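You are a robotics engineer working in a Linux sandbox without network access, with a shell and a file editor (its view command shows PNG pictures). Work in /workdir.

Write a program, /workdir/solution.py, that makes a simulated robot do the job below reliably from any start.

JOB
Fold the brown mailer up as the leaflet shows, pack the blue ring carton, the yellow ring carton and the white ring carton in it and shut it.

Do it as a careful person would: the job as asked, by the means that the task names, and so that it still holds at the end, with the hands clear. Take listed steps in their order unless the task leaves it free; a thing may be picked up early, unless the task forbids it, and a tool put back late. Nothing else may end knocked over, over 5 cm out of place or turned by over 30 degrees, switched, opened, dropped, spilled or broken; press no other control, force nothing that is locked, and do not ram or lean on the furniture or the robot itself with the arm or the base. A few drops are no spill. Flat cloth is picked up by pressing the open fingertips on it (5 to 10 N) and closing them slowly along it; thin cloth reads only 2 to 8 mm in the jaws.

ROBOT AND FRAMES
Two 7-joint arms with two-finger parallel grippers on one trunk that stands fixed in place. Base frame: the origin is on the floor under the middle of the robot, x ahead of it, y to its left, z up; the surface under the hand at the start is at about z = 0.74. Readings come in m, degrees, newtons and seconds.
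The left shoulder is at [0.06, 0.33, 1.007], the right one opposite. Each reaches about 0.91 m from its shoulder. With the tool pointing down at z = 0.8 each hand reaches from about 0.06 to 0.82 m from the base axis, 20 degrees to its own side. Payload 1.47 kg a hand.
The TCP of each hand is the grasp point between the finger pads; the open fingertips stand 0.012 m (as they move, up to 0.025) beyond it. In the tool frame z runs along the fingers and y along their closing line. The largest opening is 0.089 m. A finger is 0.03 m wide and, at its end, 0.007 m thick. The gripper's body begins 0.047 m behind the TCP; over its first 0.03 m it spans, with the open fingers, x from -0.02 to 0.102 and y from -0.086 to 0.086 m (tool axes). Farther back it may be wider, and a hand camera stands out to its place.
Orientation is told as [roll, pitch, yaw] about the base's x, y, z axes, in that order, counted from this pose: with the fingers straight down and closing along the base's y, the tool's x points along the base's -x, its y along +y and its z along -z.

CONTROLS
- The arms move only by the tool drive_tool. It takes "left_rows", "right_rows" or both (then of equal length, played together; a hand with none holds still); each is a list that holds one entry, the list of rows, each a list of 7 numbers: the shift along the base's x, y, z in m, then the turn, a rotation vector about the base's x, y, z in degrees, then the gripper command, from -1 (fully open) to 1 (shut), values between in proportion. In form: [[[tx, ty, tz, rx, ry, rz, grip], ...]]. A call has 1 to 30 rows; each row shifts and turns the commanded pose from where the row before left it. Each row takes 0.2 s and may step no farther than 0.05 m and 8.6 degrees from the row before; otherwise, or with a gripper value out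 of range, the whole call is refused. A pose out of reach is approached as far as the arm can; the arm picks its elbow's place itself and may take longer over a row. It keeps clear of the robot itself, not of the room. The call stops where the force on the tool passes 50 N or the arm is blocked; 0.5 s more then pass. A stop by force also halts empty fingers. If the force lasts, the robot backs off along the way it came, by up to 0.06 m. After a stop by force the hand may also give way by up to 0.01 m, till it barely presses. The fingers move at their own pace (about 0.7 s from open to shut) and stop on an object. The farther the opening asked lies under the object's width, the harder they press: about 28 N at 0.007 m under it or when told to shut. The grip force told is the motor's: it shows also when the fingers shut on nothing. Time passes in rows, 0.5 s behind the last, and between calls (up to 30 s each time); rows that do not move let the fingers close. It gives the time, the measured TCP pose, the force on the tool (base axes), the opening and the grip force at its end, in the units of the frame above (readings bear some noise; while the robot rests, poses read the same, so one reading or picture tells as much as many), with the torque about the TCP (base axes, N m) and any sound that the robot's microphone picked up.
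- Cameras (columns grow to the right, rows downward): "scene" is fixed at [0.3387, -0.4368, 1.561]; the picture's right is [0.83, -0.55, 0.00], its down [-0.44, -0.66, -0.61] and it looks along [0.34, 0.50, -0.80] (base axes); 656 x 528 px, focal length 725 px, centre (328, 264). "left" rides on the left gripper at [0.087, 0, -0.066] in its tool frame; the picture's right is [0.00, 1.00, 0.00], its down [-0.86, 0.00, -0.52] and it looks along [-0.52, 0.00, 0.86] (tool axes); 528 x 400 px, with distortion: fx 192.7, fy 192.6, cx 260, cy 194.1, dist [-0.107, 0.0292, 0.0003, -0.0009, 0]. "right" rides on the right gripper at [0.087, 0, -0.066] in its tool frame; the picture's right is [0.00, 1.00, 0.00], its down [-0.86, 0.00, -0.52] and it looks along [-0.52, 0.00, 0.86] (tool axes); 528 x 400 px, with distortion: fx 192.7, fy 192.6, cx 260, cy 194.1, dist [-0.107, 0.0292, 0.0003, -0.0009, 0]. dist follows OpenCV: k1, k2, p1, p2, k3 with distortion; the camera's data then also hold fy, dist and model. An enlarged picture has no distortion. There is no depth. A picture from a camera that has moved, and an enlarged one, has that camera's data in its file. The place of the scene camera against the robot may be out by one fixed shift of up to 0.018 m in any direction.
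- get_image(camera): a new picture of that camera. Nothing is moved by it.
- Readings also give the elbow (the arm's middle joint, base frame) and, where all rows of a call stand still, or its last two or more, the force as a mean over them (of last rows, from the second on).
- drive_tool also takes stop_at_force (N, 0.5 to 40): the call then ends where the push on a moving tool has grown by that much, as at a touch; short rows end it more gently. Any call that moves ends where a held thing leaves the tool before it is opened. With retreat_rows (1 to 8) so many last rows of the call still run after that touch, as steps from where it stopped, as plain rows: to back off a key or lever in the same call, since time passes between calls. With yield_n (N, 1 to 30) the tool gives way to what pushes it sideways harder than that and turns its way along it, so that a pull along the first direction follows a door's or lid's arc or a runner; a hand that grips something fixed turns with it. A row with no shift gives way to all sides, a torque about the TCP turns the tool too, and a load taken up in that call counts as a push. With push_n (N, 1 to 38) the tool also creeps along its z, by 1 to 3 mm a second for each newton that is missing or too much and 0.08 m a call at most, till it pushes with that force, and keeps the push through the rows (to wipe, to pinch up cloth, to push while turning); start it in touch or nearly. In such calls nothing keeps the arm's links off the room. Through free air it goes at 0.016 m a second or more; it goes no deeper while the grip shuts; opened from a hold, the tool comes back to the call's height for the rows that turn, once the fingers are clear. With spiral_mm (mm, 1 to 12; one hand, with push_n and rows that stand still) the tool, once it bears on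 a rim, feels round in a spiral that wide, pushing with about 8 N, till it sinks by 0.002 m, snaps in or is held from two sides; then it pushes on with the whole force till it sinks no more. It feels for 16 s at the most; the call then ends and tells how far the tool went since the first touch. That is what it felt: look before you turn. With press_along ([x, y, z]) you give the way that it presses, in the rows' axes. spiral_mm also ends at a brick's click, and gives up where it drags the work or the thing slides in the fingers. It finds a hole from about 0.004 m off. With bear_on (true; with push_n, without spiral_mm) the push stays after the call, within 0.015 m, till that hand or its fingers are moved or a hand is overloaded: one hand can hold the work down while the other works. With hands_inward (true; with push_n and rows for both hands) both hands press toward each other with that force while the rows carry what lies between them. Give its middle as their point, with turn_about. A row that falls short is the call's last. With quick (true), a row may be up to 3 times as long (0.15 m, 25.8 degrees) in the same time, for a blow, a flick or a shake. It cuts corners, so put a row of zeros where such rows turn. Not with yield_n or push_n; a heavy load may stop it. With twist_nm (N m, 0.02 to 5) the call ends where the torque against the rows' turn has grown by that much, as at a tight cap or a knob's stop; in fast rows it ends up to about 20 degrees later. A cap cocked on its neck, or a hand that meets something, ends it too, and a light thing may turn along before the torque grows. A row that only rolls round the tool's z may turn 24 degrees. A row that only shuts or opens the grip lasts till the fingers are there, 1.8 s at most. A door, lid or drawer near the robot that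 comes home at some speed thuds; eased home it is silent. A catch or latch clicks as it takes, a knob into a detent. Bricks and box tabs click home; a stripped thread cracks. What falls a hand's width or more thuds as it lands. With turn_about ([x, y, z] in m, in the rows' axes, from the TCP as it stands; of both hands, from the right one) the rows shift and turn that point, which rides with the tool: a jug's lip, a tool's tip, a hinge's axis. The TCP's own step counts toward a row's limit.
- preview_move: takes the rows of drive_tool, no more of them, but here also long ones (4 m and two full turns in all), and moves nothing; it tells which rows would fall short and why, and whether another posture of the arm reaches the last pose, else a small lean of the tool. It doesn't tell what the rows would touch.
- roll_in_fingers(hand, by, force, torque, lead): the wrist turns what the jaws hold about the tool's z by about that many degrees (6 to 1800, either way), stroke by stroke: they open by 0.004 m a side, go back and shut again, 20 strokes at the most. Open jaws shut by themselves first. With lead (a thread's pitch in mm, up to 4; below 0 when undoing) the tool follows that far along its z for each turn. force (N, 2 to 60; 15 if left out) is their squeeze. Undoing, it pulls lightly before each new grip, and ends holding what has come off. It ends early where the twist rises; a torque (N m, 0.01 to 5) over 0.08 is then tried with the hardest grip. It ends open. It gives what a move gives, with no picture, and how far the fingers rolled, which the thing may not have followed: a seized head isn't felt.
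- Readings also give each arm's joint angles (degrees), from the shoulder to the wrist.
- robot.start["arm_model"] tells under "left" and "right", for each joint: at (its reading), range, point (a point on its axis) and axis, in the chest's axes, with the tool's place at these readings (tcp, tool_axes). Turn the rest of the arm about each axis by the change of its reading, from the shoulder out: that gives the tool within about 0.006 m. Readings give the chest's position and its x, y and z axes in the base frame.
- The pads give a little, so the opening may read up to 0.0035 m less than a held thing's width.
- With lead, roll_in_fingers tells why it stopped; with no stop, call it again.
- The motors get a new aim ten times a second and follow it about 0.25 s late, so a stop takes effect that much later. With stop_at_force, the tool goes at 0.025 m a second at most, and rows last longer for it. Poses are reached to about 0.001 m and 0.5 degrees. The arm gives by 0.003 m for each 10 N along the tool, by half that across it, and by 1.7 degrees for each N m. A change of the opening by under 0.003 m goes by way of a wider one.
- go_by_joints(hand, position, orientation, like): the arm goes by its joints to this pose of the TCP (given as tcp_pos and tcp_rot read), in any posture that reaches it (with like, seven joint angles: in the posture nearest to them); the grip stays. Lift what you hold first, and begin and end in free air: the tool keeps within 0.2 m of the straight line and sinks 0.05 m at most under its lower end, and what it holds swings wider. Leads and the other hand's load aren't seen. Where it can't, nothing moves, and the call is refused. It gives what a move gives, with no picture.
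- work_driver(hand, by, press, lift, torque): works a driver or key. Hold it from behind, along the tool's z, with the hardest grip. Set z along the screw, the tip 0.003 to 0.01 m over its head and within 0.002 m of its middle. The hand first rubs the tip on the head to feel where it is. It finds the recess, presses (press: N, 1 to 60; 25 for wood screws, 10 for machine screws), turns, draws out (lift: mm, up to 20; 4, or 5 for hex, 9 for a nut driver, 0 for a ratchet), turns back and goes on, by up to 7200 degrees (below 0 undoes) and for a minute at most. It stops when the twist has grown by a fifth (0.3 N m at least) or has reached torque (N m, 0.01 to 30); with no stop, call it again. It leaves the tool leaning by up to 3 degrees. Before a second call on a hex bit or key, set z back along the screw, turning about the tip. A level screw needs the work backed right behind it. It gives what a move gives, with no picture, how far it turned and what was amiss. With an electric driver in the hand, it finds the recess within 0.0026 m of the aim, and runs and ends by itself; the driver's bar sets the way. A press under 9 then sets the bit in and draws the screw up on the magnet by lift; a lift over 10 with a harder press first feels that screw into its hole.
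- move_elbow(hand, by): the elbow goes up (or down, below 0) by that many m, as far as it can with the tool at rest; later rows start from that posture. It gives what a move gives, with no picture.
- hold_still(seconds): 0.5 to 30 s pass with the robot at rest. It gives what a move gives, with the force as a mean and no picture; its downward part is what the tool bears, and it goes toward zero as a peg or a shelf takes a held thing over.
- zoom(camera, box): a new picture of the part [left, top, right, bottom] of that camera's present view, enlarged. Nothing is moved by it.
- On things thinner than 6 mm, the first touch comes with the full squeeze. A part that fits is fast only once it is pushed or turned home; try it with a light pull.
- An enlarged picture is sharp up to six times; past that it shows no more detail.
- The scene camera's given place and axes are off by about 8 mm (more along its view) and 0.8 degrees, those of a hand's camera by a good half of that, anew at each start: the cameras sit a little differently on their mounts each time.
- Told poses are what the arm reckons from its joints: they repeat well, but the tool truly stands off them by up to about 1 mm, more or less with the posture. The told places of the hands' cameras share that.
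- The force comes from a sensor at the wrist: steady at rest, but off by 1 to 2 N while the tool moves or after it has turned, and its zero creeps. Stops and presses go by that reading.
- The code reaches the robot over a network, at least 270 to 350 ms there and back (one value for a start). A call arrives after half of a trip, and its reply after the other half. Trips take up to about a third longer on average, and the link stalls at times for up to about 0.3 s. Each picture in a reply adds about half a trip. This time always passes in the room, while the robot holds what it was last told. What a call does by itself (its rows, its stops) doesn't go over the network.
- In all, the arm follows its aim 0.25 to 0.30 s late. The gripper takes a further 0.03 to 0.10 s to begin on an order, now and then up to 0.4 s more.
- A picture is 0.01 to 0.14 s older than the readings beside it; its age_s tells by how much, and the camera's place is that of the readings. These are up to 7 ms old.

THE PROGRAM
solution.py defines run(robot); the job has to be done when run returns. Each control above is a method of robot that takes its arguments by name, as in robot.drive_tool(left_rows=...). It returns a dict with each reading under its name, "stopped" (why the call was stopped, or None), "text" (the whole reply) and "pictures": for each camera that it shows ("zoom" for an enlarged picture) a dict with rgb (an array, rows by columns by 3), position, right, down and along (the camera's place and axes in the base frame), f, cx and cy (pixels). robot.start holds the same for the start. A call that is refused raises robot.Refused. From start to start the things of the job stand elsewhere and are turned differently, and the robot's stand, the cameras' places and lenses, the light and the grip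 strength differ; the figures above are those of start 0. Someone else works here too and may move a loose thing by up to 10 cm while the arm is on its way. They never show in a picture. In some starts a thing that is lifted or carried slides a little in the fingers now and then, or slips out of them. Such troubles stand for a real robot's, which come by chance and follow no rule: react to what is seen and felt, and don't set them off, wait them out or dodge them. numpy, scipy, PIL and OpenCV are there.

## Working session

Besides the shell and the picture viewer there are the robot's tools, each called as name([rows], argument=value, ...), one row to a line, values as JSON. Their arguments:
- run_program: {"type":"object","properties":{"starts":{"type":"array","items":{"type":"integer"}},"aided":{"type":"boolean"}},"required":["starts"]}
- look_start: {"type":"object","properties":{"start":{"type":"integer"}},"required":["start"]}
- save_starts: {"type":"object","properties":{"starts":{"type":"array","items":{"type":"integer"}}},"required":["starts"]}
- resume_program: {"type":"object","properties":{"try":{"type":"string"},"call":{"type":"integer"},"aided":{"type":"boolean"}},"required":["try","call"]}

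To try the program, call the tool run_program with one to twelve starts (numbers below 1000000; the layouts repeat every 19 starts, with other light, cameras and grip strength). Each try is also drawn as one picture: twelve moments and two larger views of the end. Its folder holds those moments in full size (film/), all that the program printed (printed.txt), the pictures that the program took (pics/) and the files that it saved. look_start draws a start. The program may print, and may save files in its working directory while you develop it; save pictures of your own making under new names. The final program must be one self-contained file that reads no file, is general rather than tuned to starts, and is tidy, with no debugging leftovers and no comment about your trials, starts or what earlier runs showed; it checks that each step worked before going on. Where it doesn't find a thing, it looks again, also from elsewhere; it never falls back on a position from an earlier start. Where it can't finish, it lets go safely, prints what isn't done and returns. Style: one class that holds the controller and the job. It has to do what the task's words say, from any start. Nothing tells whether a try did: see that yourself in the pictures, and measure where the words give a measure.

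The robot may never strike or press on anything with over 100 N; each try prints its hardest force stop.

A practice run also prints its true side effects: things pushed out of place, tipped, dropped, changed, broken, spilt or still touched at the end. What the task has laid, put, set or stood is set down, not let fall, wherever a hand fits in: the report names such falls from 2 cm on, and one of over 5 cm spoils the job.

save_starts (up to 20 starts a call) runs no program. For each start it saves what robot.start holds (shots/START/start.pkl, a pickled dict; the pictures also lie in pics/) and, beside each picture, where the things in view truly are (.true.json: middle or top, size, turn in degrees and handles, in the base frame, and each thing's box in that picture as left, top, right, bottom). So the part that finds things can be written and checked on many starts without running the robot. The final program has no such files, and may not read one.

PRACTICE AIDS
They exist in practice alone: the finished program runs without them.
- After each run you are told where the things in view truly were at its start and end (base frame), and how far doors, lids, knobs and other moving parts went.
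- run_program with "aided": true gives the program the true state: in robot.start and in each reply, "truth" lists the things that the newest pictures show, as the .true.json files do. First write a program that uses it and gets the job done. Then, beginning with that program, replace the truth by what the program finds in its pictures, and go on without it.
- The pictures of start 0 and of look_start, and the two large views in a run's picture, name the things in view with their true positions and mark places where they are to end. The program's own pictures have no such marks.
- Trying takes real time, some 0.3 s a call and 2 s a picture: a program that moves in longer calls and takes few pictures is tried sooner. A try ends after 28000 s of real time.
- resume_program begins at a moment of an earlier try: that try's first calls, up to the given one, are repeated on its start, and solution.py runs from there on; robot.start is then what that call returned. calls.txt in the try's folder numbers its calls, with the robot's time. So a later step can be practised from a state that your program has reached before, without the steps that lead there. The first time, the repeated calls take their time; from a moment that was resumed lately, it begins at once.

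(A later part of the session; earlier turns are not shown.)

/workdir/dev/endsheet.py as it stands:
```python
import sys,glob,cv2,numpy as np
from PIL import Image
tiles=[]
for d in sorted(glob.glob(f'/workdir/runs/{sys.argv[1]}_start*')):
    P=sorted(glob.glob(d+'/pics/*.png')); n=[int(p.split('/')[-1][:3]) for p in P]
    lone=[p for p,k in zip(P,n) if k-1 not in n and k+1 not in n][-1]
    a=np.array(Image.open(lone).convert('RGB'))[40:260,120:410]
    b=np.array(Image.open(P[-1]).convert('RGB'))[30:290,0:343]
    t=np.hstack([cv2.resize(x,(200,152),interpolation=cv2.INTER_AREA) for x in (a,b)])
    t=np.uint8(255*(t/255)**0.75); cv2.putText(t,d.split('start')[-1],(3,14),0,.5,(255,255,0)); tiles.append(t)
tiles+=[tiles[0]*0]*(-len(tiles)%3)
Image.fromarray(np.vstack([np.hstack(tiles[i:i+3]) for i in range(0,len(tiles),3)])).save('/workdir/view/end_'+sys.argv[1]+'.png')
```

View /workdir/view/end_066.png

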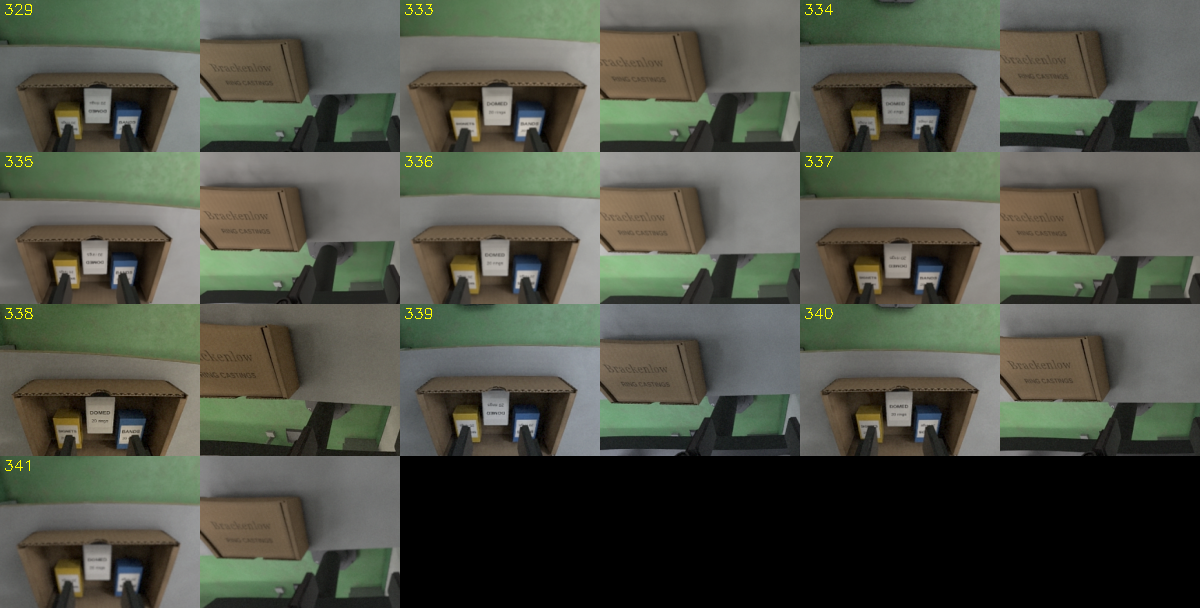

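run_program(starts=[323,324,325,326,327,328,330,331,332])

```text
start 323: the program ran to its end; ended at 930 s after 429 calls; force stops 0; side effects: none; picture: runs/067_start323/film.png
truly, at the start (base frame, m): brown mailer middle [0.505, -0.01, 0.741], turned -65.0 degrees; blue ring carton middle [0.482, 0.283, 0.754], turned 174.0 degrees; brown mailer inside top [0.509, -0.008, 0.743], turned -65.0 degrees; yellow ring carton middle [0.588, 0.339, 0.754], turned 168.0 degrees; white ring carton middle [0.727, -0.226, 0.754], turned -135.0 degrees; brown mailer front wall middle [0.429, -0.045, 0.741], turned to 0.0 degrees (shut 90.0, open 0.0); brown mailer left inner wall middle [0.427, 0.158, 0.741], turned to 0.0 degrees (shut 90.0, open 0.0); brown mailer right front ear middle [0.479, -0.152, 0.741], turned to -0.0 degrees (shut 90.0, open 0.0); brown mailer left front ear middle [0.38, 0.062, 0.741], turned to -0.0 degrees (shut 90.0, open 0.0); brown mailer left wall top middle [0.44, 0.13, 0.741], turned to 0.0 degrees (shut 90.0, open 0.0); brown mailer left outer wall middle [0.453, 0.102, 0.741], turned to -0.0 degrees (shut 90.0, open 0.0); brown mailer right outer wall middle [0.558, -0.122, 0.741], turned to -0.0 degrees (shut 90.0, open 0.0); brown mailer left back ear middle [0.532, 0.132, 0.741], turned to 0.0 degrees (shut 90.0, open 0.0); brown mailer right wall top middle [0.571, -0.15, 0.741], turned to 0.0 degrees (shut 90.0, open 0.0); brown mailer right inner wall middle [0.583, -0.177, 0.741], turned to 0.0 degrees (shut 90.0, open 0.0); brown mailer back wall middle [0.583, 0.026, 0.741], turned to -0.0 degrees (shut 90.0, open 0.0)
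truly, at the end (base frame, m): brown mailer right wall top middle [0.451, -0.091, 0.797], turned to 89.1 degrees (shut 90.0, open 0.0); brown mailer left wall top middle [0.462, 0.095, 0.797], turned to 89.7 degrees (shut 90.0, open 0.0); brown mailer right outer wall middle [0.451, -0.094, 0.769], turned to 89.5 degrees (shut 90.0, open 0.0); brown mailer right lid wing middle [0.451, -0.083, 0.774], turned to 88.9 degrees (shut 90.0, open 0.0); brown mailer right inner wall middle [0.451, -0.087, 0.77], turned to 90.1 degrees (shut 90.0, open 0.0); brown mailer left outer wall middle [0.462, 0.098, 0.769], turned to 89.5 degrees (shut 90.0, open 0.0); brown mailer left lid wing middle [0.461, 0.087, 0.774], turned to 88.9 degrees (shut 90.0, open 0.0); brown mailer left inner wall middle [0.461, 0.091, 0.77], turned to 89.5 degrees (shut 90.0, open 0.0); brown mailer lid middle [0.456, 0.002, 0.794], turned to 90.7 degrees (shut 90.0, open 0.0); brown mailer front wall middle [0.398, 0.005, 0.769], turned to 89.0 degrees (shut 90.0, open 0.0); brown mailer tuck flap middle [0.401, 0.005, 0.768], turned to 88.9 degrees (shut 90.0, open 0.0); brown mailer back wall middle [0.513, -0.001, 0.769], turned to 91.4 degrees (shut 90.0, open 0.0); steel flask middle [0.615, 0.505, 0.807], turned -90.0 degrees
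truly, parts that move: brown mailer front wall turns from 90 (shut) to 0 (open) degrees: 0 at the start, -3.3 to 136.6 on the way, 89 at the end; brown mailer left inner wall turns from 90 (shut) to 0 (open) degrees: 0 at the start, 0 to 109.3 on the way, 89.5 at the end; brown mailer right front ear turns from 90 (shut) to 0 (open) degrees: -0 at the start, -3.4 to 166.1 on the way, 89.5 at the end; brown mailer left front ear turns from 90 (shut) to 0 (open) degrees: -0 at the start, -3.4 to 162.5 on the way, 89.5 at the end; brown mailer left wall top turns from 90 (shut) to 0 (open) degrees: 0 at the start, 0 to 92.6 on the way, 89.7 at the end; brown mailer left outer wall turns from 90 (shut) to 0 (open) degrees: -0 at the start, -0 to 90.4 on the way, 89.5 at the end; brown mailer right outer wall turns from 90 (shut) to 0 (open) degrees: -0 at the start, -0 to 90.4 on the way, 89.5 at the end; brown mailer left back ear turns from 90 (shut) to 0 (open) degrees: 0 at the start, -9.9 to 156.8 on the way, 89.5 at the end
The mailer is packed and shut.

start 324: the program ran to its end; ended at 960 s after 428 calls; force stops 0; side effects: none; picture: runs/067_start324/film.png
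truly, at the start (base frame, m): brown mailer middle [0.365, 0.043, 0.741], turned -102.0 degrees; blue ring carton middle [0.539, 0.316, 0.754], turned 100.0 degrees; brown mailer inside top [0.369, 0.042, 0.743], turned -102.0 degrees; yellow ring carton middle [0.363, 0.286, 0.754], turned -63.0 degrees; white ring carton middle [0.405, -0.338, 0.754], turned -94.0 degrees; brown mailer right back ear middle [0.424, -0.089, 0.741], turned to 0.0 degrees (shut 90.0, open 0.0); brown mailer right lid wing middle [0.51, -0.094, 0.741], turned to 0.0 degrees (shut 90.0, open 0.0); brown mailer left inner wall middle [0.402, 0.224, 0.741], turned to 0.0 degrees (shut 90.0, open 0.0); brown mailer left wall top middle [0.396, 0.194, 0.741], turned to 0.0 degrees (shut 90.0, open 0.0); brown mailer right wall top middle [0.334, -0.108, 0.741], turned to 0.0 degrees (shut 90.0, open 0.0); brown mailer right outer wall middle [0.34, -0.078, 0.741], turned to -0.0 degrees (shut 90.0, open 0.0); brown mailer right inner wall middle [0.328, -0.138, 0.741], turned to 0.0 degrees (shut 90.0, open 0.0); brown mailer left outer wall middle [0.39, 0.164, 0.741], turned to -0.0 degrees (shut 90.0, open 0.0); brown mailer back wall middle [0.449, 0.026, 0.741], turned to -0.0 degrees (shut 90.0, open 0.0); brown mailer left front ear middle [0.307, 0.175, 0.741], turned to -0.0 degrees (shut 90.0, open 0.0); brown mailer lid middle [0.53, 0.009, 0.741], turned to -0.0 degrees (shut 90.0, open 0.0)
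truly, at the end (base frame, m): brown mailer right wall top middle [0.468, -0.097, 0.797], turned to 88.8 degrees (shut 90.0, open 0.0); brown mailer left wall top middle [0.475, 0.088, 0.797], turned to 88.8 degrees (shut 90.0, open 0.0); brown mailer right outer wall middle [0.468, -0.101, 0.769], turned to 89.5 degrees (shut 90.0, open 0.0); brown mailer right lid wing middle [0.468, -0.09, 0.774], turned to 88.9 degrees (shut 90.0, open 0.0); brown mailer right inner wall middle [0.468, -0.094, 0.77], turned to 90.4 degrees (shut 90.0, open 0.0); brown mailer left outer wall middle [0.475, 0.091, 0.769], turned to 89.5 degrees (shut 90.0, open 0.0); brown mailer left lid wing middle [0.474, 0.08, 0.774], turned to 88.9 degrees (shut 90.0, open 0.0); brown mailer left inner wall middle [0.475, 0.084, 0.77], turned to 90.5 degrees (shut 90.0, open 0.0); brown mailer lid middle [0.472, -0.005, 0.794], turned to 91.0 degrees (shut 90.0, open 0.0); brown mailer front wall middle [0.414, -0.003, 0.769], turned to 89.0 degrees (shut 90.0, open 0.0); brown mailer tuck flap middle [0.417, -0.003, 0.768], turned to 88.5 degrees (shut 90.0, open 0.0); brown mailer back wall middle [0.528, -0.007, 0.769], turned to 91.4 degrees (shut 90.0, open 0.0); steel flask middle [0.465, 0.455, 0.807], turned -90.0 degrees; leaflet middle [0.798, -0.059, 0.873], turned -87.0 degrees
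truly, parts that move: brown mailer right back ear turns from 90 (shut) to 0 (open) degrees: 0 at the start, -32 to 159.7 on the way, 89.5 at the end; brown mailer right lid wing turns from 90 (shut) to 0 (open) degrees: 0 at the start, -0.9 to 169.5 on the way, 88.9 at the end; brown mailer left inner wall turns from 90 (shut) to 0 (open) degrees: 0 at the start, 0 to 108.5 on the way, 90.5 at the end; brown mailer left wall top turns from 90 (shut) to 0 (open) degrees: 0 at the start, 0 to 92.6 on the way, 88.8 at the end; brown mailer right wall top turns from 90 (shut) to 0 (open) degrees: 0 at the start, 0 to 94 on the way, 88.8 at the end; brown mailer right outer wall turns from 90 (shut) to 0 (open) degrees: -0 at the start, -0 to 90.4 on the way, 89.5 at the end; brown mailer right inner wall turns from 90 (shut) to 0 (open) degrees: 0 at the start, 0 to 107.4 on the way, 90.4 at the end; brown mailer left outer wall turns from 90 (shut) to 0 (open) degrees: -0 at the start, -0 to 90.4 on the way, 89.5 at the end
The mailer is packed and shut.

start 325: the program ran to its end; ended at 890 s after 409 calls; force stops 0; side effects: none; picture: runs/067_start325/film.png
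truly, at the start (base frame, m): brown mailer middle [0.593, -0.113, 0.741], turned -127.0 degrees; blue ring carton middle [0.501, 0.346, 0.754], turned 47.0 degrees; brown mailer inside top [0.597, -0.115, 0.743], turned -127.0 degrees; yellow ring carton middle [0.633, 0.158, 0.754], turned 147.0 degrees; white ring carton middle [0.475, -0.361, 0.754], turned -4.0 degrees; brown mailer right front ear middle [0.456, -0.157, 0.741], turned to -0.0 degrees (shut 90.0, open 0.0); brown mailer right wall top middle [0.501, -0.237, 0.741], turned to 0.0 degrees (shut 90.0, open 0.0); brown mailer right inner wall middle [0.483, -0.261, 0.741], turned to 0.0 degrees (shut 90.0, open 0.0); brown mailer right outer wall middle [0.52, -0.212, 0.741], turned to -0.0 degrees (shut 90.0, open 0.0); brown mailer left front ear middle [0.596, 0.032, 0.741], turned to -0.0 degrees (shut 90.0, open 0.0); steel flask middle [0.615, 0.455, 0.807], turned -90.0 degrees; brown mailer front wall middle [0.525, -0.062, 0.741], turned to 0.0 degrees (shut 90.0, open 0.0); brown mailer right back ear middle [0.59, -0.257, 0.741], turned to 0.0 degrees (shut 90.0, open 0.0); brown mailer back wall middle [0.662, -0.164, 0.741], turned to -0.0 degrees (shut 90.0, open 0.0); brown mailer left inner wall middle [0.704, 0.035, 0.741], turned to 0.0 degrees (shut 90.0, open 0.0); brown mailer left wall top middle [0.685, 0.011, 0.741], turned to 0.0 degrees (shut 90.0, open 0.0)
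truly, at the end (base frame, m): brown mailer right wall top middle [0.484, -0.094, 0.797], turned to 88.4 degrees (shut 90.0, open 0.0); brown mailer left wall top middle [0.494, 0.091, 0.797], turned to 87.7 degrees (shut 90.0, open 0.0); brown mailer right outer wall middle [0.484, -0.097, 0.769], turned to 89.5 degrees (shut 90.0, open 0.0); brown mailer right lid wing middle [0.485, -0.086, 0.774], turned to 88.9 degrees (shut 90.0, open 0.0); brown mailer right inner wall middle [0.485, -0.09, 0.77], turned to 90.8 degrees (shut 90.0, open 0.0); brown mailer left outer wall middle [0.495, 0.095, 0.769], turned to 89.5 degrees (shut 90.0, open 0.0); brown mailer left lid wing middle [0.494, 0.084, 0.774], turned to 88.9 degrees (shut 90.0, open 0.0); brown mailer left inner wall middle [0.494, 0.087, 0.77], turned to 91.5 degrees (shut 90.0, open 0.0); brown mailer lid middle [0.49, -0.001, 0.794], turned to 90.7 degrees (shut 90.0, open 0.0); brown mailer tuck flap middle [0.435, 0.002, 0.768], turned to 88.8 degrees (shut 90.0, open 0.0); brown mailer front wall middle [0.431, 0.002, 0.769], turned to 89.0 degrees (shut 90.0, open 0.0); brown mailer back wall middle [0.546, -0.004, 0.769], turned to 91.4 degrees (shut 90.0, open 0.0); steel flask middle [0.615, 0.455, 0.807], turned -90.0 degrees
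truly, parts that move: brown mailer right front ear turns from 90 (shut) to 0 (open) degrees: -0 at the start, -6.7 to 161.9 on the way, 89.5 at the end; brown mailer right wall top turns from 90 (shut) to 0 (open) degrees: 0 at the start, 0 to 97.4 on the way, 88.4 at the end; brown mailer right inner wall turns from 90 (shut) to 0 (open) degrees: 0 at the start, 0 to 108.6 on the way, 90.8 at the end; brown mailer right outer wall turns from 90 (shut) to 0 (open) degrees: -0 at the start, -0 to 90.4 on the way, 89.5 at the end; brown mailer left front ear turns from 90 (shut) to 0 (open) degrees: -0 at the start, -6.7 to 164.4 on the way, 89.5 at the end; brown mailer front wall turns from 90 (shut) to 0 (open) degrees: 0 at the start, -2.8 to 138.5 on the way, 89 at the end; brown mailer right back ear turns from 90 (shut) to 0 (open) degrees: 0 at the start, -27.2 to 155.5 on the way, 89.5 at the end; brown mailer back wall turns from 90 (shut) to 0 (open) degrees: -0 at the start, -0.1 to 146.8 on the way, 91.4 at the end
The mailer is packed and shut.

start 326: the program ran to its end; ended at 948 s after 427 calls; force stops 0; side effects: none; picture: runs/067_start326/film.png
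truly, at the start (base frame, m): brown mailer middle [0.552, 0.073, 0.741], turned -110.0 degrees; blue ring carton middle [0.597, 0.442, 0.754], turned -86.0 degrees; brown mailer inside top [0.555, 0.072, 0.743], turned -110.0 degrees; yellow ring carton middle [0.537, 0.354, 0.754], turned -85.0 degrees; white ring carton middle [0.59, -0.293, 0.754], turned 19.0 degrees; brown mailer right inner wall middle [0.488, -0.1, 0.741], turned to 0.0 degrees (shut 90.0, open 0.0); brown mailer right wall top middle [0.498, -0.072, 0.741], turned to 0.0 degrees (shut 90.0, open 0.0); brown mailer right outer wall middle [0.509, -0.043, 0.741], turned to -0.0 degrees (shut 90.0, open 0.0); brown mailer right front ear middle [0.432, -0.008, 0.741], turned to -0.0 degrees (shut 90.0, open 0.0); brown mailer right back ear middle [0.589, -0.066, 0.741], turned to 0.0 degrees (shut 90.0, open 0.0); brown mailer left front ear middle [0.514, 0.213, 0.741], turned to -0.0 degrees (shut 90.0, open 0.0); brown mailer front wall middle [0.472, 0.103, 0.741], turned to 0.0 degrees (shut 90.0, open 0.0); brown mailer back wall middle [0.631, 0.044, 0.741], turned to -0.0 degrees (shut 90.0, open 0.0); brown mailer left inner wall middle [0.615, 0.246, 0.741], turned to 0.0 degrees (shut 90.0, open 0.0); brown mailer left wall top middle [0.605, 0.218, 0.741], turned to 0.0 degrees (shut 90.0, open 0.0); brown mailer right lid wing middle [0.675, -0.084, 0.741], turned to 0.0 degrees (shut 90.0, open 0.0)
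truly, at the end (base frame, m): brown mailer right wall top middle [0.506, -0.094, 0.797], turned to 88.6 degrees (shut 90.0, open 0.0); brown mailer left wall top middle [0.515, 0.091, 0.797], turned to 89.1 degrees (shut 90.0, open 0.0); brown mailer right outer wall middle [0.506, -0.097, 0.769], turned to 89.5 degrees (shut 90.0, open 0.0); brown mailer right lid wing middle [0.506, -0.086, 0.774], turned to 88.9 degrees (shut 90.0, open 0.0); brown mailer right inner wall middle [0.506, -0.09, 0.77], turned to 90.7 degrees (shut 90.0, open 0.0); brown mailer left outer wall middle [0.516, 0.094, 0.769], turned to 89.5 degrees (shut 90.0, open 0.0); brown mailer left lid wing middle [0.515, 0.083, 0.774], turned to 88.9 degrees (shut 90.0, open 0.0); brown mailer left inner wall middle [0.515, 0.087, 0.77], turned to 90.2 degrees (shut 90.0, open 0.0); brown mailer lid middle [0.511, -0.002, 0.794], turned to 91.0 degrees (shut 90.0, open 0.0); brown mailer front wall middle [0.453, 0.001, 0.769], turned to 89.0 degrees (shut 90.0, open 0.0); brown mailer tuck flap middle [0.456, 0.001, 0.768], turned to 88.6 degrees (shut 90.0, open 0.0); brown mailer back wall middle [0.568, -0.004, 0.769], turned to 91.4 degrees (shut 90.0, open 0.0); steel flask middle [0.665, 0.555, 0.807], turned -90.0 degrees
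truly, parts that move: brown mailer right inner wall turns from 90 (shut) to 0 (open) degrees: 0 at the start, 0 to 107.6 on the way, 90.7 at the end; brown mailer right wall top turns from 90 (shut) to 0 (open) degrees: 0 at the start, 0 to 92 on the way, 88.6 at the end; brown mailer right outer wall turns from 90 (shut) to 0 (open) degrees: -0 at the start, -0 to 90.4 on the way, 89.5 at the end; brown mailer right front ear turns from 90 (shut) to 0 (open) degrees: -0 at the start, -5.4 to 164.2 on the way, 89.5 at the end; brown mailer right back ear turns from 90 (shut) to 0 (open) degrees: 0 at the start, -23.6 to 153.8 on the way, 89.5 at the end; brown mailer left front ear turns from 90 (shut) to 0 (open) degrees: -0 at the start, -5.4 to 163.2 on the way, 89.5 at the end; brown mailer front wall turns from 90 (shut) to 0 (open) degrees: 0 at the start, -2.9 to 137.8 on the way, 89 at the end; brown mailer back wall turns from 90 (shut) to 0 (open) degrees: -0 at the start, -0.2 to 145.5 on the way, 91.4 at the end
The mailer is packed and shut.

start 327: the program ran to its end; ended at 948 s after 433 calls; force stops 0; side effects: none; picture: runs/067_start327/film.png
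truly, at the start (base frame, m): brown mailer middle [0.602, -0.201, 0.741], turned 16.0 degrees; blue ring carton middle [0.499, 0.282, 0.754], turned 166.0 degrees; brown mailer inside top [0.601, -0.197, 0.743], turned 16.0 degrees; yellow ring carton middle [0.707, 0.187, 0.754], turned 62.0 degrees; white ring carton middle [0.514, -0.432, 0.754], turned 150.0 degrees; brown mailer left wall top middle [0.454, -0.245, 0.741], turned to 0.0 degrees (shut 90.0, open 0.0); brown mailer left inner wall middle [0.425, -0.253, 0.741], turned to 0.0 degrees (shut 90.0, open 0.0); brown mailer left outer wall middle [0.483, -0.236, 0.741], turned to -0.0 degrees (shut 90.0, open 0.0); brown mailer left front ear middle [0.513, -0.315, 0.741], turned to -0.0 degrees (shut 90.0, open 0.0); brown mailer tuck flap middle [0.532, 0.037, 0.741], turned to -0.0 degrees (shut 90.0, open 0.0); brown mailer left back ear middle [0.465, -0.154, 0.741], turned to 0.0 degrees (shut 90.0, open 0.0); brown mailer left lid wing middle [0.454, -0.068, 0.741], turned to 0.0 degrees (shut 90.0, open 0.0); brown mailer front wall middle [0.626, -0.282, 0.741], turned to 0.0 degrees (shut 90.0, open 0.0); brown mailer lid middle [0.554, -0.039, 0.741], turned to -0.0 degrees (shut 90.0, open 0.0); brown mailer back wall middle [0.578, -0.119, 0.741], turned to -0.0 degrees (shut 90.0, open 0.0); brown mailer right lid wing middle [0.654, -0.009, 0.741], turned to 0.0 degrees (shut 90.0, open 0.0)
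truly, at the end (base frame, m): brown mailer right wall top middle [0.486, -0.095, 0.797], turned to 88.7 degrees (shut 90.0, open 0.0); brown mailer left wall top middle [0.492, 0.09, 0.797], turned to 88.6 degrees (shut 90.0, open 0.0); brown mailer right outer wall middle [0.485, -0.098, 0.769], turned to 89.5 degrees (shut 90.0, open 0.0); brown mailer right lid wing middle [0.486, -0.087, 0.774], turned to 88.9 degrees (shut 90.0, open 0.0); brown mailer right inner wall middle [0.486, -0.091, 0.77], turned to 90.6 degrees (shut 90.0, open 0.0); brown mailer left outer wall middle [0.492, 0.094, 0.769], turned to 89.5 degrees (shut 90.0, open 0.0); brown mailer left lid wing middle [0.492, 0.082, 0.774], turned to 89.5 degrees (shut 90.0, open 0.0); brown mailer left inner wall middle [0.492, 0.087, 0.77], turned to 90.7 degrees (shut 90.0, open 0.0); brown mailer lid middle [0.489, -0.002, 0.794], turned to 91.0 degrees (shut 90.0, open 0.0); brown mailer front wall middle [0.431, 0.0, 0.769], turned to 89.0 degrees (shut 90.0, open 0.0); brown mailer tuck flap middle [0.434, 0.0, 0.768], turned to 88.6 degrees (shut 90.0, open 0.0); brown mailer back wall middle [0.546, -0.004, 0.769], turned to 91.4 degrees (shut 90.0, open 0.0); steel flask middle [0.615, 0.405, 0.807], turned -90.0 degrees
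truly, parts that move: brown mailer left wall top turns from 90 (shut) to 0 (open) degrees: 0 at the start, 0 to 91.6 on the way, 88.6 at the end; brown mailer left inner wall turns from 90 (shut) to 0 (open) degrees: 0 at the start, 0 to 107.4 on the way, 90.7 at the end; brown mailer left outer wall turns from 90 (shut) to 0 (open) degrees: -0 at the start, -0 to 90.4 on the way, 89.5 at the end; brown mailer left front ear turns from 90 (shut) to 0 (open) degrees: -0 at the start, -7.1 to 163.9 on the way, 89.5 at the end; brown mailer tuck flap turns from 90 (shut) to 0 (open) degrees: -0 at the start, -0 to 111.1 on the way, 88.6 at the end; brown mailer left back ear turns from 90 (shut) to 0 (open) degrees: 0 at the start, -12.4 to 158.2 on the way, 89.5 at the end; brown mailer left lid wing turns from 90 (shut) to 0 (open) degrees: 0 at the start, 0 to 172 on the way, 89.5 at the end; brown mailer front wall turns from 90 (shut) to 0 (open) degrees: 0 at the start, -3.1 to 138.7 on the way, 89 at the end
A try to pack the blue carton failed: stopped in row 23 (left hand): the held thing left the tool; the commanded pose is now the measured one
The mailer is packed and shut.

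start 328: the program ran to its end; ended at 955 s after 428 calls; force stops 0; side effects: none; picture: runs/067_start328/film.png
truly, at the start (base frame, m): brown mailer middle [0.55, 0.038, 0.741], turned -90.0 degrees; blue ring carton middle [0.608, 0.414, 0.754], turned -159.0 degrees; brown mailer inside top [0.554, 0.038, 0.743], turned -90.0 degrees; yellow ring carton middle [0.652, 0.272, 0.754], turned 158.0 degrees; white ring carton middle [0.548, -0.255, 0.754], turned -45.0 degrees; brown mailer right outer wall middle [0.549, -0.085, 0.741], turned to -0.0 degrees (shut 90.0, open 0.0); brown mailer right wall top middle [0.549, -0.116, 0.741], turned to 0.0 degrees (shut 90.0, open 0.0); brown mailer right inner wall middle [0.549, -0.147, 0.741], turned to 0.0 degrees (shut 90.0, open 0.0); brown mailer right front ear middle [0.465, -0.079, 0.741], turned to -0.0 degrees (shut 90.0, open 0.0); brown mailer right back ear middle [0.633, -0.08, 0.741], turned to 0.0 degrees (shut 90.0, open 0.0); brown mailer front wall middle [0.465, 0.039, 0.741], turned to 0.0 degrees (shut 90.0, open 0.0); brown mailer back wall middle [0.635, 0.038, 0.741], turned to -0.0 degrees (shut 90.0, open 0.0); brown mailer right lid wing middle [0.719, -0.068, 0.741], turned to 0.0 degrees (shut 90.0, open 0.0); brown mailer lid middle [0.718, 0.037, 0.741], turned to -0.0 degrees (shut 90.0, open 0.0); brown mailer left outer wall middle [0.551, 0.162, 0.741], turned to -0.0 degrees (shut 90.0, open 0.0); brown mailer left front ear middle [0.467, 0.156, 0.741], turned to -0.0 degrees (shut 90.0, open 0.0)
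truly, at the end (base frame, m): brown mailer right wall top middle [0.455, -0.094, 0.797], turned to 89.1 degrees (shut 90.0, open 0.0); brown mailer left wall top middle [0.461, 0.092, 0.797], turned to 88.8 degrees (shut 90.0, open 0.0); brown mailer right outer wall middle [0.455, -0.097, 0.769], turned to 89.5 degrees (shut 90.0, open 0.0); brown mailer right lid wing middle [0.456, -0.086, 0.774], turned to 89.3 degrees (shut 90.0, open 0.0); brown mailer right inner wall middle [0.456, -0.09, 0.77], turned to 90.2 degrees (shut 90.0, open 0.0); brown mailer left outer wall middle [0.461, 0.095, 0.769], turned to 89.5 degrees (shut 90.0, open 0.0); brown mailer left lid wing middle [0.461, 0.084, 0.774], turned to 88.9 degrees (shut 90.0, open 0.0); brown mailer left inner wall middle [0.461, 0.088, 0.77], turned to 90.4 degrees (shut 90.0, open 0.0); brown mailer lid middle [0.459, -0.001, 0.794], turned to 91.0 degrees (shut 90.0, open 0.0); brown mailer front wall middle [0.4, 0.001, 0.769], turned to 89.0 degrees (shut 90.0, open 0.0); brown mailer tuck flap middle [0.403, 0.001, 0.768], turned to 88.6 degrees (shut 90.0, open 0.0); brown mailer back wall middle [0.515, -0.003, 0.769], turned to 91.4 degrees (shut 90.0, open 0.0); steel flask middle [0.615, 0.555, 0.807], turned -90.0 degrees
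truly, parts that move: brown mailer right outer wall turns from 90 (shut) to 0 (open) degrees: -0 at the start, -0 to 90.4 on the way, 89.5 at the end; brown mailer right wall top turns from 90 (shut) to 0 (open) degrees: 0 at the start, 0 to 98.1 on the way, 89.1 at the end; brown mailer right inner wall turns from 90 (shut) to 0 (open) degrees: 0 at the start, 0 to 107.3 on the way, 90.2 at the end; brown mailer right front ear turns from 90 (shut) to 0 (open) degrees: -0 at the start, -3.6 to 163.7 on the way, 89.5 at the end; brown mailer right back ear turns from 90 (shut) to 0 (open) degrees: 0 at the start, -23.6 to 156.6 on the way, 89.5 at the end; brown mailer front wall turns from 90 (shut) to 0 (open) degrees: 0 at the start, -2.8 to 136.8 on the way, 89 at the end; brown mailer back wall turns from 90 (shut) to 0 (open) degrees: -0 at the start, -0.4 to 145.6 on the way, 91.4 at the end; brown mailer right lid wing turns from 90 (shut) to 0 (open) degrees: 0 at the start, -0.1 to 172 on the way, 89.3 at the end
The mailer is packed and shut.

start 330: the program ran to its end; ended at 1169 s after 532 calls; force stops 0; side effects: none; picture: runs/067_start330/film.png
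truly, at the start (base frame, m): brown mailer middle [0.565, 0.218, 0.741], turned -121.0 degrees; blue ring carton middle [0.553, 0.499, 0.754], turned -3.0 degrees; brown mailer inside top [0.569, 0.215, 0.743], turned -121.0 degrees; yellow ring carton middle [0.759, 0.317, 0.754], turned 150.0 degrees; white ring carton middle [0.695, -0.135, 0.754], turned 137.0 degrees; brown mailer right inner wall middle [0.47, 0.059, 0.741], turned to 0.0 degrees (shut 90.0, open 0.0); brown mailer right wall top middle [0.486, 0.085, 0.741], turned to 0.0 degrees (shut 90.0, open 0.0); brown mailer right outer wall middle [0.502, 0.112, 0.741], turned to -0.0 degrees (shut 90.0, open 0.0); brown mailer right back ear middle [0.576, 0.074, 0.741], turned to 0.0 degrees (shut 90.0, open 0.0); brown mailer right front ear middle [0.433, 0.16, 0.741], turned to -0.0 degrees (shut 90.0, open 0.0); brown mailer right lid wing middle [0.657, 0.04, 0.741], turned to 0.0 degrees (shut 90.0, open 0.0); brown mailer left front ear middle [0.555, 0.362, 0.741], turned to -0.0 degrees (shut 90.0, open 0.0); brown mailer back wall middle [0.638, 0.174, 0.741], turned to -0.0 degrees (shut 90.0, open 0.0); brown mailer front wall middle [0.493, 0.261, 0.741], turned to 0.0 degrees (shut 90.0, open 0.0); brown mailer left outer wall middle [0.629, 0.323, 0.741], turned to -0.0 degrees (shut 90.0, open 0.0); brown mailer left wall top middle [0.645, 0.35, 0.741], turned to 0.0 degrees (shut 90.0, open 0.0)
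truly, at the end (base frame, m): brown mailer right wall top middle [0.501, -0.092, 0.797], turned to 88.7 degrees (shut 90.0, open 0.0); brown mailer left wall top middle [0.512, 0.093, 0.797], turned to 87.8 degrees (shut 90.0, open 0.0); brown mailer right outer wall middle [0.501, -0.095, 0.769], turned to 89.5 degrees (shut 90.0, open 0.0); brown mailer right lid wing middle [0.501, -0.084, 0.774], turned to 89.8 degrees (shut 90.0, open 0.0); brown mailer right inner wall middle [0.501, -0.088, 0.77], turned to 90.5 degrees (shut 90.0, open 0.0); brown mailer left outer wall middle [0.512, 0.096, 0.769], turned to 89.5 degrees (shut 90.0, open 0.0); brown mailer left lid wing middle [0.511, 0.085, 0.774], turned to 88.9 degrees (shut 90.0, open 0.0); brown mailer left inner wall middle [0.512, 0.089, 0.77], turned to 91.4 degrees (shut 90.0, open 0.0); brown mailer lid middle [0.507, 0.001, 0.794], turned to 91.0 degrees (shut 90.0, open 0.0); brown mailer front wall middle [0.448, 0.004, 0.769], turned to 89.0 degrees (shut 90.0, open 0.0); brown mailer tuck flap middle [0.451, 0.004, 0.768], turned to 88.6 degrees (shut 90.0, open 0.0); brown mailer back wall middle [0.563, -0.003, 0.769], turned to 91.4 degrees (shut 90.0, open 0.0)
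truly, parts that move: brown mailer right inner wall turns from 90 (shut) to 0 (open) degrees: 0 at the start, 0 to 109.2 on the way, 90.5 at the end; brown mailer right wall top turns from 90 (shut) to 0 (open) degrees: 0 at the start, 0 to 98.9 on the way, 88.7 at the end; brown mailer right outer wall turns from 90 (shut) to 0 (open) degrees: -0 at the start, -0 to 90.4 on the way, 89.5 at the end; brown mailer right back ear turns from 90 (shut) to 0 (open) degrees: 0 at the start, -24.7 to 156.7 on the way, 89.5 at the end; brown mailer right front ear turns from 90 (shut) to 0 (open) degrees: -0 at the start, -4.5 to 163.7 on the way, 89.5 at the end; brown mailer right lid wing turns from 90 (shut) to 0 (open) degrees: 0 at the start, 0 to 172 on the way, 89.8 at the end; brown mailer left front ear turns from 90 (shut) to 0 (open) degrees: -0 at the start, -4.5 to 164.4 on the way, 89.5 at the end; brown mailer back wall turns from 90 (shut) to 0 (open) degrees: -0 at the start, -0.3 to 145.9 on the way, 91.4 at the end
A try to raise and roll the left side wall failed: the back wall did not come upright
A try to raise and roll the left side wall failed: the front wall sprang back
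The mailer is packed and shut.

start 331: the program ran to its end; ended at 1020 s after 462 calls; force stops 0; side effects: none; picture: runs/067_start331/film.png
truly, at the start (base frame, m): brown mailer middle [0.675, -0.036, 0.741], turned 52.0 degrees; blue ring carton middle [0.593, 0.309, 0.754], turned 45.0 degrees; brown mailer inside top [0.672, -0.033, 0.743], turned 52.0 degrees; yellow ring carton middle [0.771, 0.264, 0.754], turned 45.0 degrees; white ring carton middle [0.58, -0.287, 0.754], turned 145.0 degrees; brown mailer tuck flap middle [0.48, 0.118, 0.741], turned to -0.0 degrees (shut 90.0, open 0.0); brown mailer left inner wall middle [0.56, -0.181, 0.741], turned to 0.0 degrees (shut 90.0, open 0.0); brown mailer left back ear middle [0.536, -0.076, 0.741], turned to 0.0 degrees (shut 90.0, open 0.0); brown mailer left wall top middle [0.579, -0.157, 0.741], turned to 0.0 degrees (shut 90.0, open 0.0); brown mailer left lid wing middle [0.477, -0.012, 0.741], turned to 0.0 degrees (shut 90.0, open 0.0); brown mailer left outer wall middle [0.598, -0.133, 0.741], turned to -0.0 degrees (shut 90.0, open 0.0); brown mailer right lid wing middle [0.607, 0.152, 0.741], turned to 0.0 degrees (shut 90.0, open 0.0); brown mailer lid middle [0.543, 0.069, 0.741], turned to -0.0 degrees (shut 90.0, open 0.0); brown mailer left front ear middle [0.667, -0.18, 0.741], turned to -0.0 degrees (shut 90.0, open 0.0); brown mailer back wall middle [0.608, 0.017, 0.741], turned to -0.0 degrees (shut 90.0, open 0.0); brown mailer right back ear middle [0.682, 0.108, 0.741], turned to 0.0 degrees (shut 90.0, open 0.0)
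truly, at the end (base frame, m): brown mailer left wall top middle [0.572, 0.104, 0.797], turned to 88.2 degrees (shut 90.0, open 0.0); brown mailer right wall top middle [0.566, -0.081, 0.797], turned to 89.5 degrees (shut 90.0, open 0.0); brown mailer right outer wall middle [0.566, -0.085, 0.769], turned to 89.5 degrees (shut 90.0, open 0.0); brown mailer left outer wall middle [0.572, 0.107, 0.769], turned to 89.5 degrees (shut 90.0, open 0.0); brown mailer right lid wing middle [0.566, -0.073, 0.774], turned to 88.9 degrees (shut 90.0, open 0.0); brown mailer left lid wing middle [0.571, 0.096, 0.774], turned to 88.9 degrees (shut 90.0, open 0.0); brown mailer right inner wall middle [0.566, -0.077, 0.77], turned to 89.8 degrees (shut 90.0, open 0.0); brown mailer left inner wall middle [0.572, 0.1, 0.77], turned to 91.0 degrees (shut 90.0, open 0.0); brown mailer lid middle [0.569, 0.011, 0.794], turned to 91.0 degrees (shut 90.0, open 0.0); brown mailer front wall middle [0.511, 0.013, 0.769], turned to 89.0 degrees (shut 90.0, open 0.0); brown mailer tuck flap middle [0.514, 0.013, 0.768], turned to 88.6 degrees (shut 90.0, open 0.0); brown mailer back wall middle [0.626, 0.01, 0.769], turned to 91.4 degrees (shut 90.0, open 0.0); steel flask middle [0.715, 0.505, 0.807], turned -90.0 degrees
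truly, parts that move: brown mailer tuck flap turns from 90 (shut) to 0 (open) degrees: -0 at the start, -0.1 to 113.2 on the way, 88.6 at the end; brown mailer left inner wall turns from 90 (shut) to 0 (open) degrees: 0 at the start, 0 to 106.9 on the way, 91 at the end; brown mailer left back ear turns from 90 (shut) to 0 (open) degrees: 0 at the start, -7 to 157.4 on the way, 89.5 at the end; brown mailer left wall top turns from 90 (shut) to 0 (open) degrees: 0 at the start, 0 to 91 on the way, 88.2 at the end; brown mailer left lid wing turns from 90 (shut) to 0 (open) degrees: 0 at the start, 0 to 167.8 on the way, 88.9 at the end; brown mailer left outer wall turns from 90 (shut) to 0 (open) degrees: -0 at the start, -0 to 90.5 on the way, 89.5 at the end; brown mailer right lid wing turns from 90 (shut) to 0 (open) degrees: 0 at the start, 0 to 168.4 on the way, 88.9 at the end; brown mailer lid turns from 90 (shut) to 0 (open) degrees: -0 at the start, -33.5 to 91 on the way, 91 at the end
The mailer is packed and shut.

start 332: the program ran to its end; ended at 958 s after 440 calls; force stops 0; side effects: none; picture: runs/067_start332/film.png
truly, at the start (base frame, m): brown mailer middle [0.613, -0.125, 0.741], turned 131.0 degrees; blue ring carton middle [0.454, 0.315, 0.754], turned -16.0 degrees; brown mailer inside top [0.61, -0.128, 0.743], turned 131.0 degrees; yellow ring carton middle [0.6, 0.251, 0.754], turned -44.0 degrees; white ring carton middle [0.595, -0.439, 0.754], turned 4.0 degrees; brown mailer left lid wing middle [0.553, -0.316, 0.741], turned to 0.0 degrees (shut 90.0, open 0.0); brown mailer lid middle [0.486, -0.236, 0.741], turned to -0.0 degrees (shut 90.0, open 0.0); brown mailer left back ear middle [0.627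, -0.269, 0.741], turned to 0.0 degrees (shut 90.0, open 0.0); brown mailer back wall middle [0.549, -0.181, 0.741], turned to -0.0 degrees (shut 90.0, open 0.0); brown mailer tuck flap middle [0.426, -0.288, 0.741], turned to -0.0 degrees (shut 90.0, open 0.0); brown mailer left outer wall middle [0.694, -0.219, 0.741], turned to -0.0 degrees (shut 90.0, open 0.0); brown mailer right lid wing middle [0.417, -0.157, 0.741], turned to 0.0 degrees (shut 90.0, open 0.0); brown mailer left wall top middle [0.714, -0.242, 0.741], turned to 0.0 degrees (shut 90.0, open 0.0); brown mailer right back ear middle [0.473, -0.091, 0.741], turned to 0.0 degrees (shut 90.0, open 0.0); brown mailer left inner wall middle [0.734, -0.265, 0.741], turned to 0.0 degrees (shut 90.0, open 0.0); brown mailer right inner wall middle [0.493, 0.014, 0.741], turned to 0.0 degrees (shut 90.0, open 0.0)
truly, at the end (base frame, m): brown mailer right wall top middle [0.476, -0.086, 0.797], turned to 88.8 degrees (shut 90.0, open 0.0); brown mailer left wall top middle [0.474, 0.1, 0.797], turned to 88.9 degrees (shut 90.0, open 0.0); brown mailer right outer wall middle [0.476, -0.089, 0.769], turned to 89.5 degrees (shut 90.0, open 0.0); brown mailer left outer wall middle [0.474, 0.103, 0.769], turned to 89.5 degrees (shut 90.0, open 0.0); brown mailer right lid wing middle [0.475, -0.078, 0.774], turned to 89.0 degrees (shut 90.0, open 0.0); brown mailer right inner wall middle [0.476, -0.082, 0.77], turned to 90.4 degrees (shut 90.0, open 0.0); brown mailer left lid wing middle [0.474, 0.092, 0.774], turned to 89.2 degrees (shut 90.0, open 0.0); brown mailer left inner wall middle [0.474, 0.096, 0.77], turned to 90.3 degrees (shut 90.0, open 0.0); brown mailer lid middle [0.475, 0.007, 0.794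], turned to 91.0 degrees (shut 90.0, open 0.0); brown mailer front wall middle [0.417, 0.006, 0.769], turned to 89.0 degrees (shut 90.0, open 0.0); brown mailer tuck flap middle [0.42, 0.006, 0.768], turned to 88.6 degrees (shut 90.0, open 0.0); brown mailer back wall middle [0.532, 0.007, 0.769], turned to 91.4 degrees (shut 90.0, open 0.0); steel flask middle [0.615, 0.405, 0.807], turned -90.0 degrees
truly, parts that move: brown mailer left lid wing turns from 90 (shut) to 0 (open) degrees: 0 at the start, 0 to 171.6 on the way, 89.2 at the end; brown mailer lid turns from 90 (shut) to 0 (open) degrees: -0 at the start, -37.4 to 91 on the way, 91 at the end; brown mailer left back ear turns from 90 (shut) to 0 (open) degrees: 0 at the start, -11 to 159.7 on the way, 89.5 at the end; brown mailer back wall turns from 90 (shut) to 0 (open) degrees: -0 at the start, -0.2 to 146.9 on the way, 91.4 at the end; brown mailer tuck flap turns from 90 (shut) to 0 (open) degrees: -0 at the start, -0.7 to 110.7 on the way, 88.6 at the end; brown mailer left outer wall turns from 90 (shut) to 0 (open) degrees: -0 at the start, -0 to 90.4 on the way, 89.5 at the end; brown mailer right lid wing turns from 90 (shut) to 0 (open) degrees: 0 at the start, 0 to 172 on the way, 89 at the end; brown mailer left wall top turns from 90 (shut) to 0 (open) degrees: 0 at the start, 0 to 91.9 on the way, 88.9 at the end
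A try to pack the yellow carton failed: something is in the way of the hand
The mailer is packed and shut.
```

```bash
cd /workdir/dev; python endsheet.py 067; ls -la /workdir/view/end_067.png; cd /workdir; for d in runs/066_* runs/067_*; do echo "== $d"; cat $d/printed.txt; done; md5sum solution.py; wc -l solution.py; grep -n -i -E "open\(|truth|pickle|imwrite|start [0-9]|debug|TODO" solution.py | head
```

```text
-rw-r--r-- 1 agent agent 663204 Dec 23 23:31 /workdir/view/end_067.png
== runs/066_start329
A try to clear the blue carton out of the way failed: something is in the way of the hand
A try to clear the yellow carton out of the way failed: the fingers don't hold the carton by its sides
The mailer is packed and shut.
== runs/066_start333
The mailer is packed and shut.
== runs/066_start334
A try to clear the white carton out of the way failed: stopped in row 7 (right hand): the held thing left the tool; the commanded pose is now the measured one
A try to pack the yellow carton failed: the fingers don't hold the carton by its sides
A try to pack the yellow carton failed: stopped in row 17 (left hand): the held thing left the tool; the commanded pose is now the measured one
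The mailer is packed and shut.
== runs/066_start335
A try to clear the blue carton out of the way failed: something is in the way of the hand
The mailer is packed and shut.
== runs/066_start336
A try to clear the blue carton out of the way failed: stopped in row 8 (left hand): the held thing left the tool; the commanded pose is now the measured one
A try to clear the blue carton out of the way failed: stopped in row 2 (left hand): the held thing left the tool; the commanded pose is now the measured one
A try to raise and roll the left side wall failed: the back wall did not come upright
The mailer is packed and shut.
== runs/066_start337
A try to pack the blue carton failed: the fingers don't hold the carton by its sides
The mailer is packed and shut.
== runs/066_start338
The mailer is packed and shut.
== runs/066_start339
A try to pack the blue carton failed: the fingers don't hold the carton by its sides
The mailer is packed and shut.
== runs/066_start340
A try to clear the blue carton out of the way failed: stopped in row 8 (left hand): the held thing left the tool; the commanded pose is now the measured one
The mailer is packed and shut.
== runs/066_start341
A try to raise and roll the left side wall failed: the back wall did not come upright
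The mailer is packed and shut.
== runs/067_start323
The mailer is packed and shut.
== runs/067_start324
The mailer is packed and shut.
== runs/067_start325
The mailer is packed and shut.
== runs/067_start326
The mailer is packed and shut.
== runs/067_start327
A try to pack the blue carton failed: stopped in row 23 (left hand): the held thing left the tool; the commanded pose is now the measured one
The mailer is packed and shut.
== runs/067_start328
The mailer is packed and shut.
== runs/067_start330
A try to raise and roll the left side wall failed: the back wall did not come upright
A try to raise and roll the left side wall failed: the front wall sprang back
The mailer is packed and shut.
== runs/067_start331
The mailer is packed and shut.
== runs/067_start332
A try to pack the yellow carton failed: something is in the way of the hand
The mailer is packed and shut.
a97c7bfce8d5ad04e8a16e7ff08416e6  solution.py
1288 solution.py
```

View /workdir/view/end_067.png

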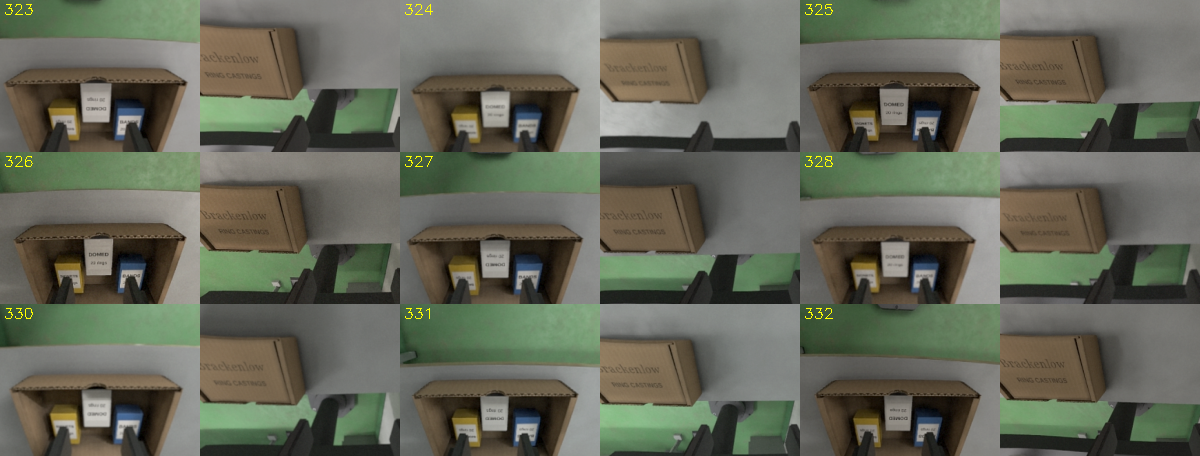

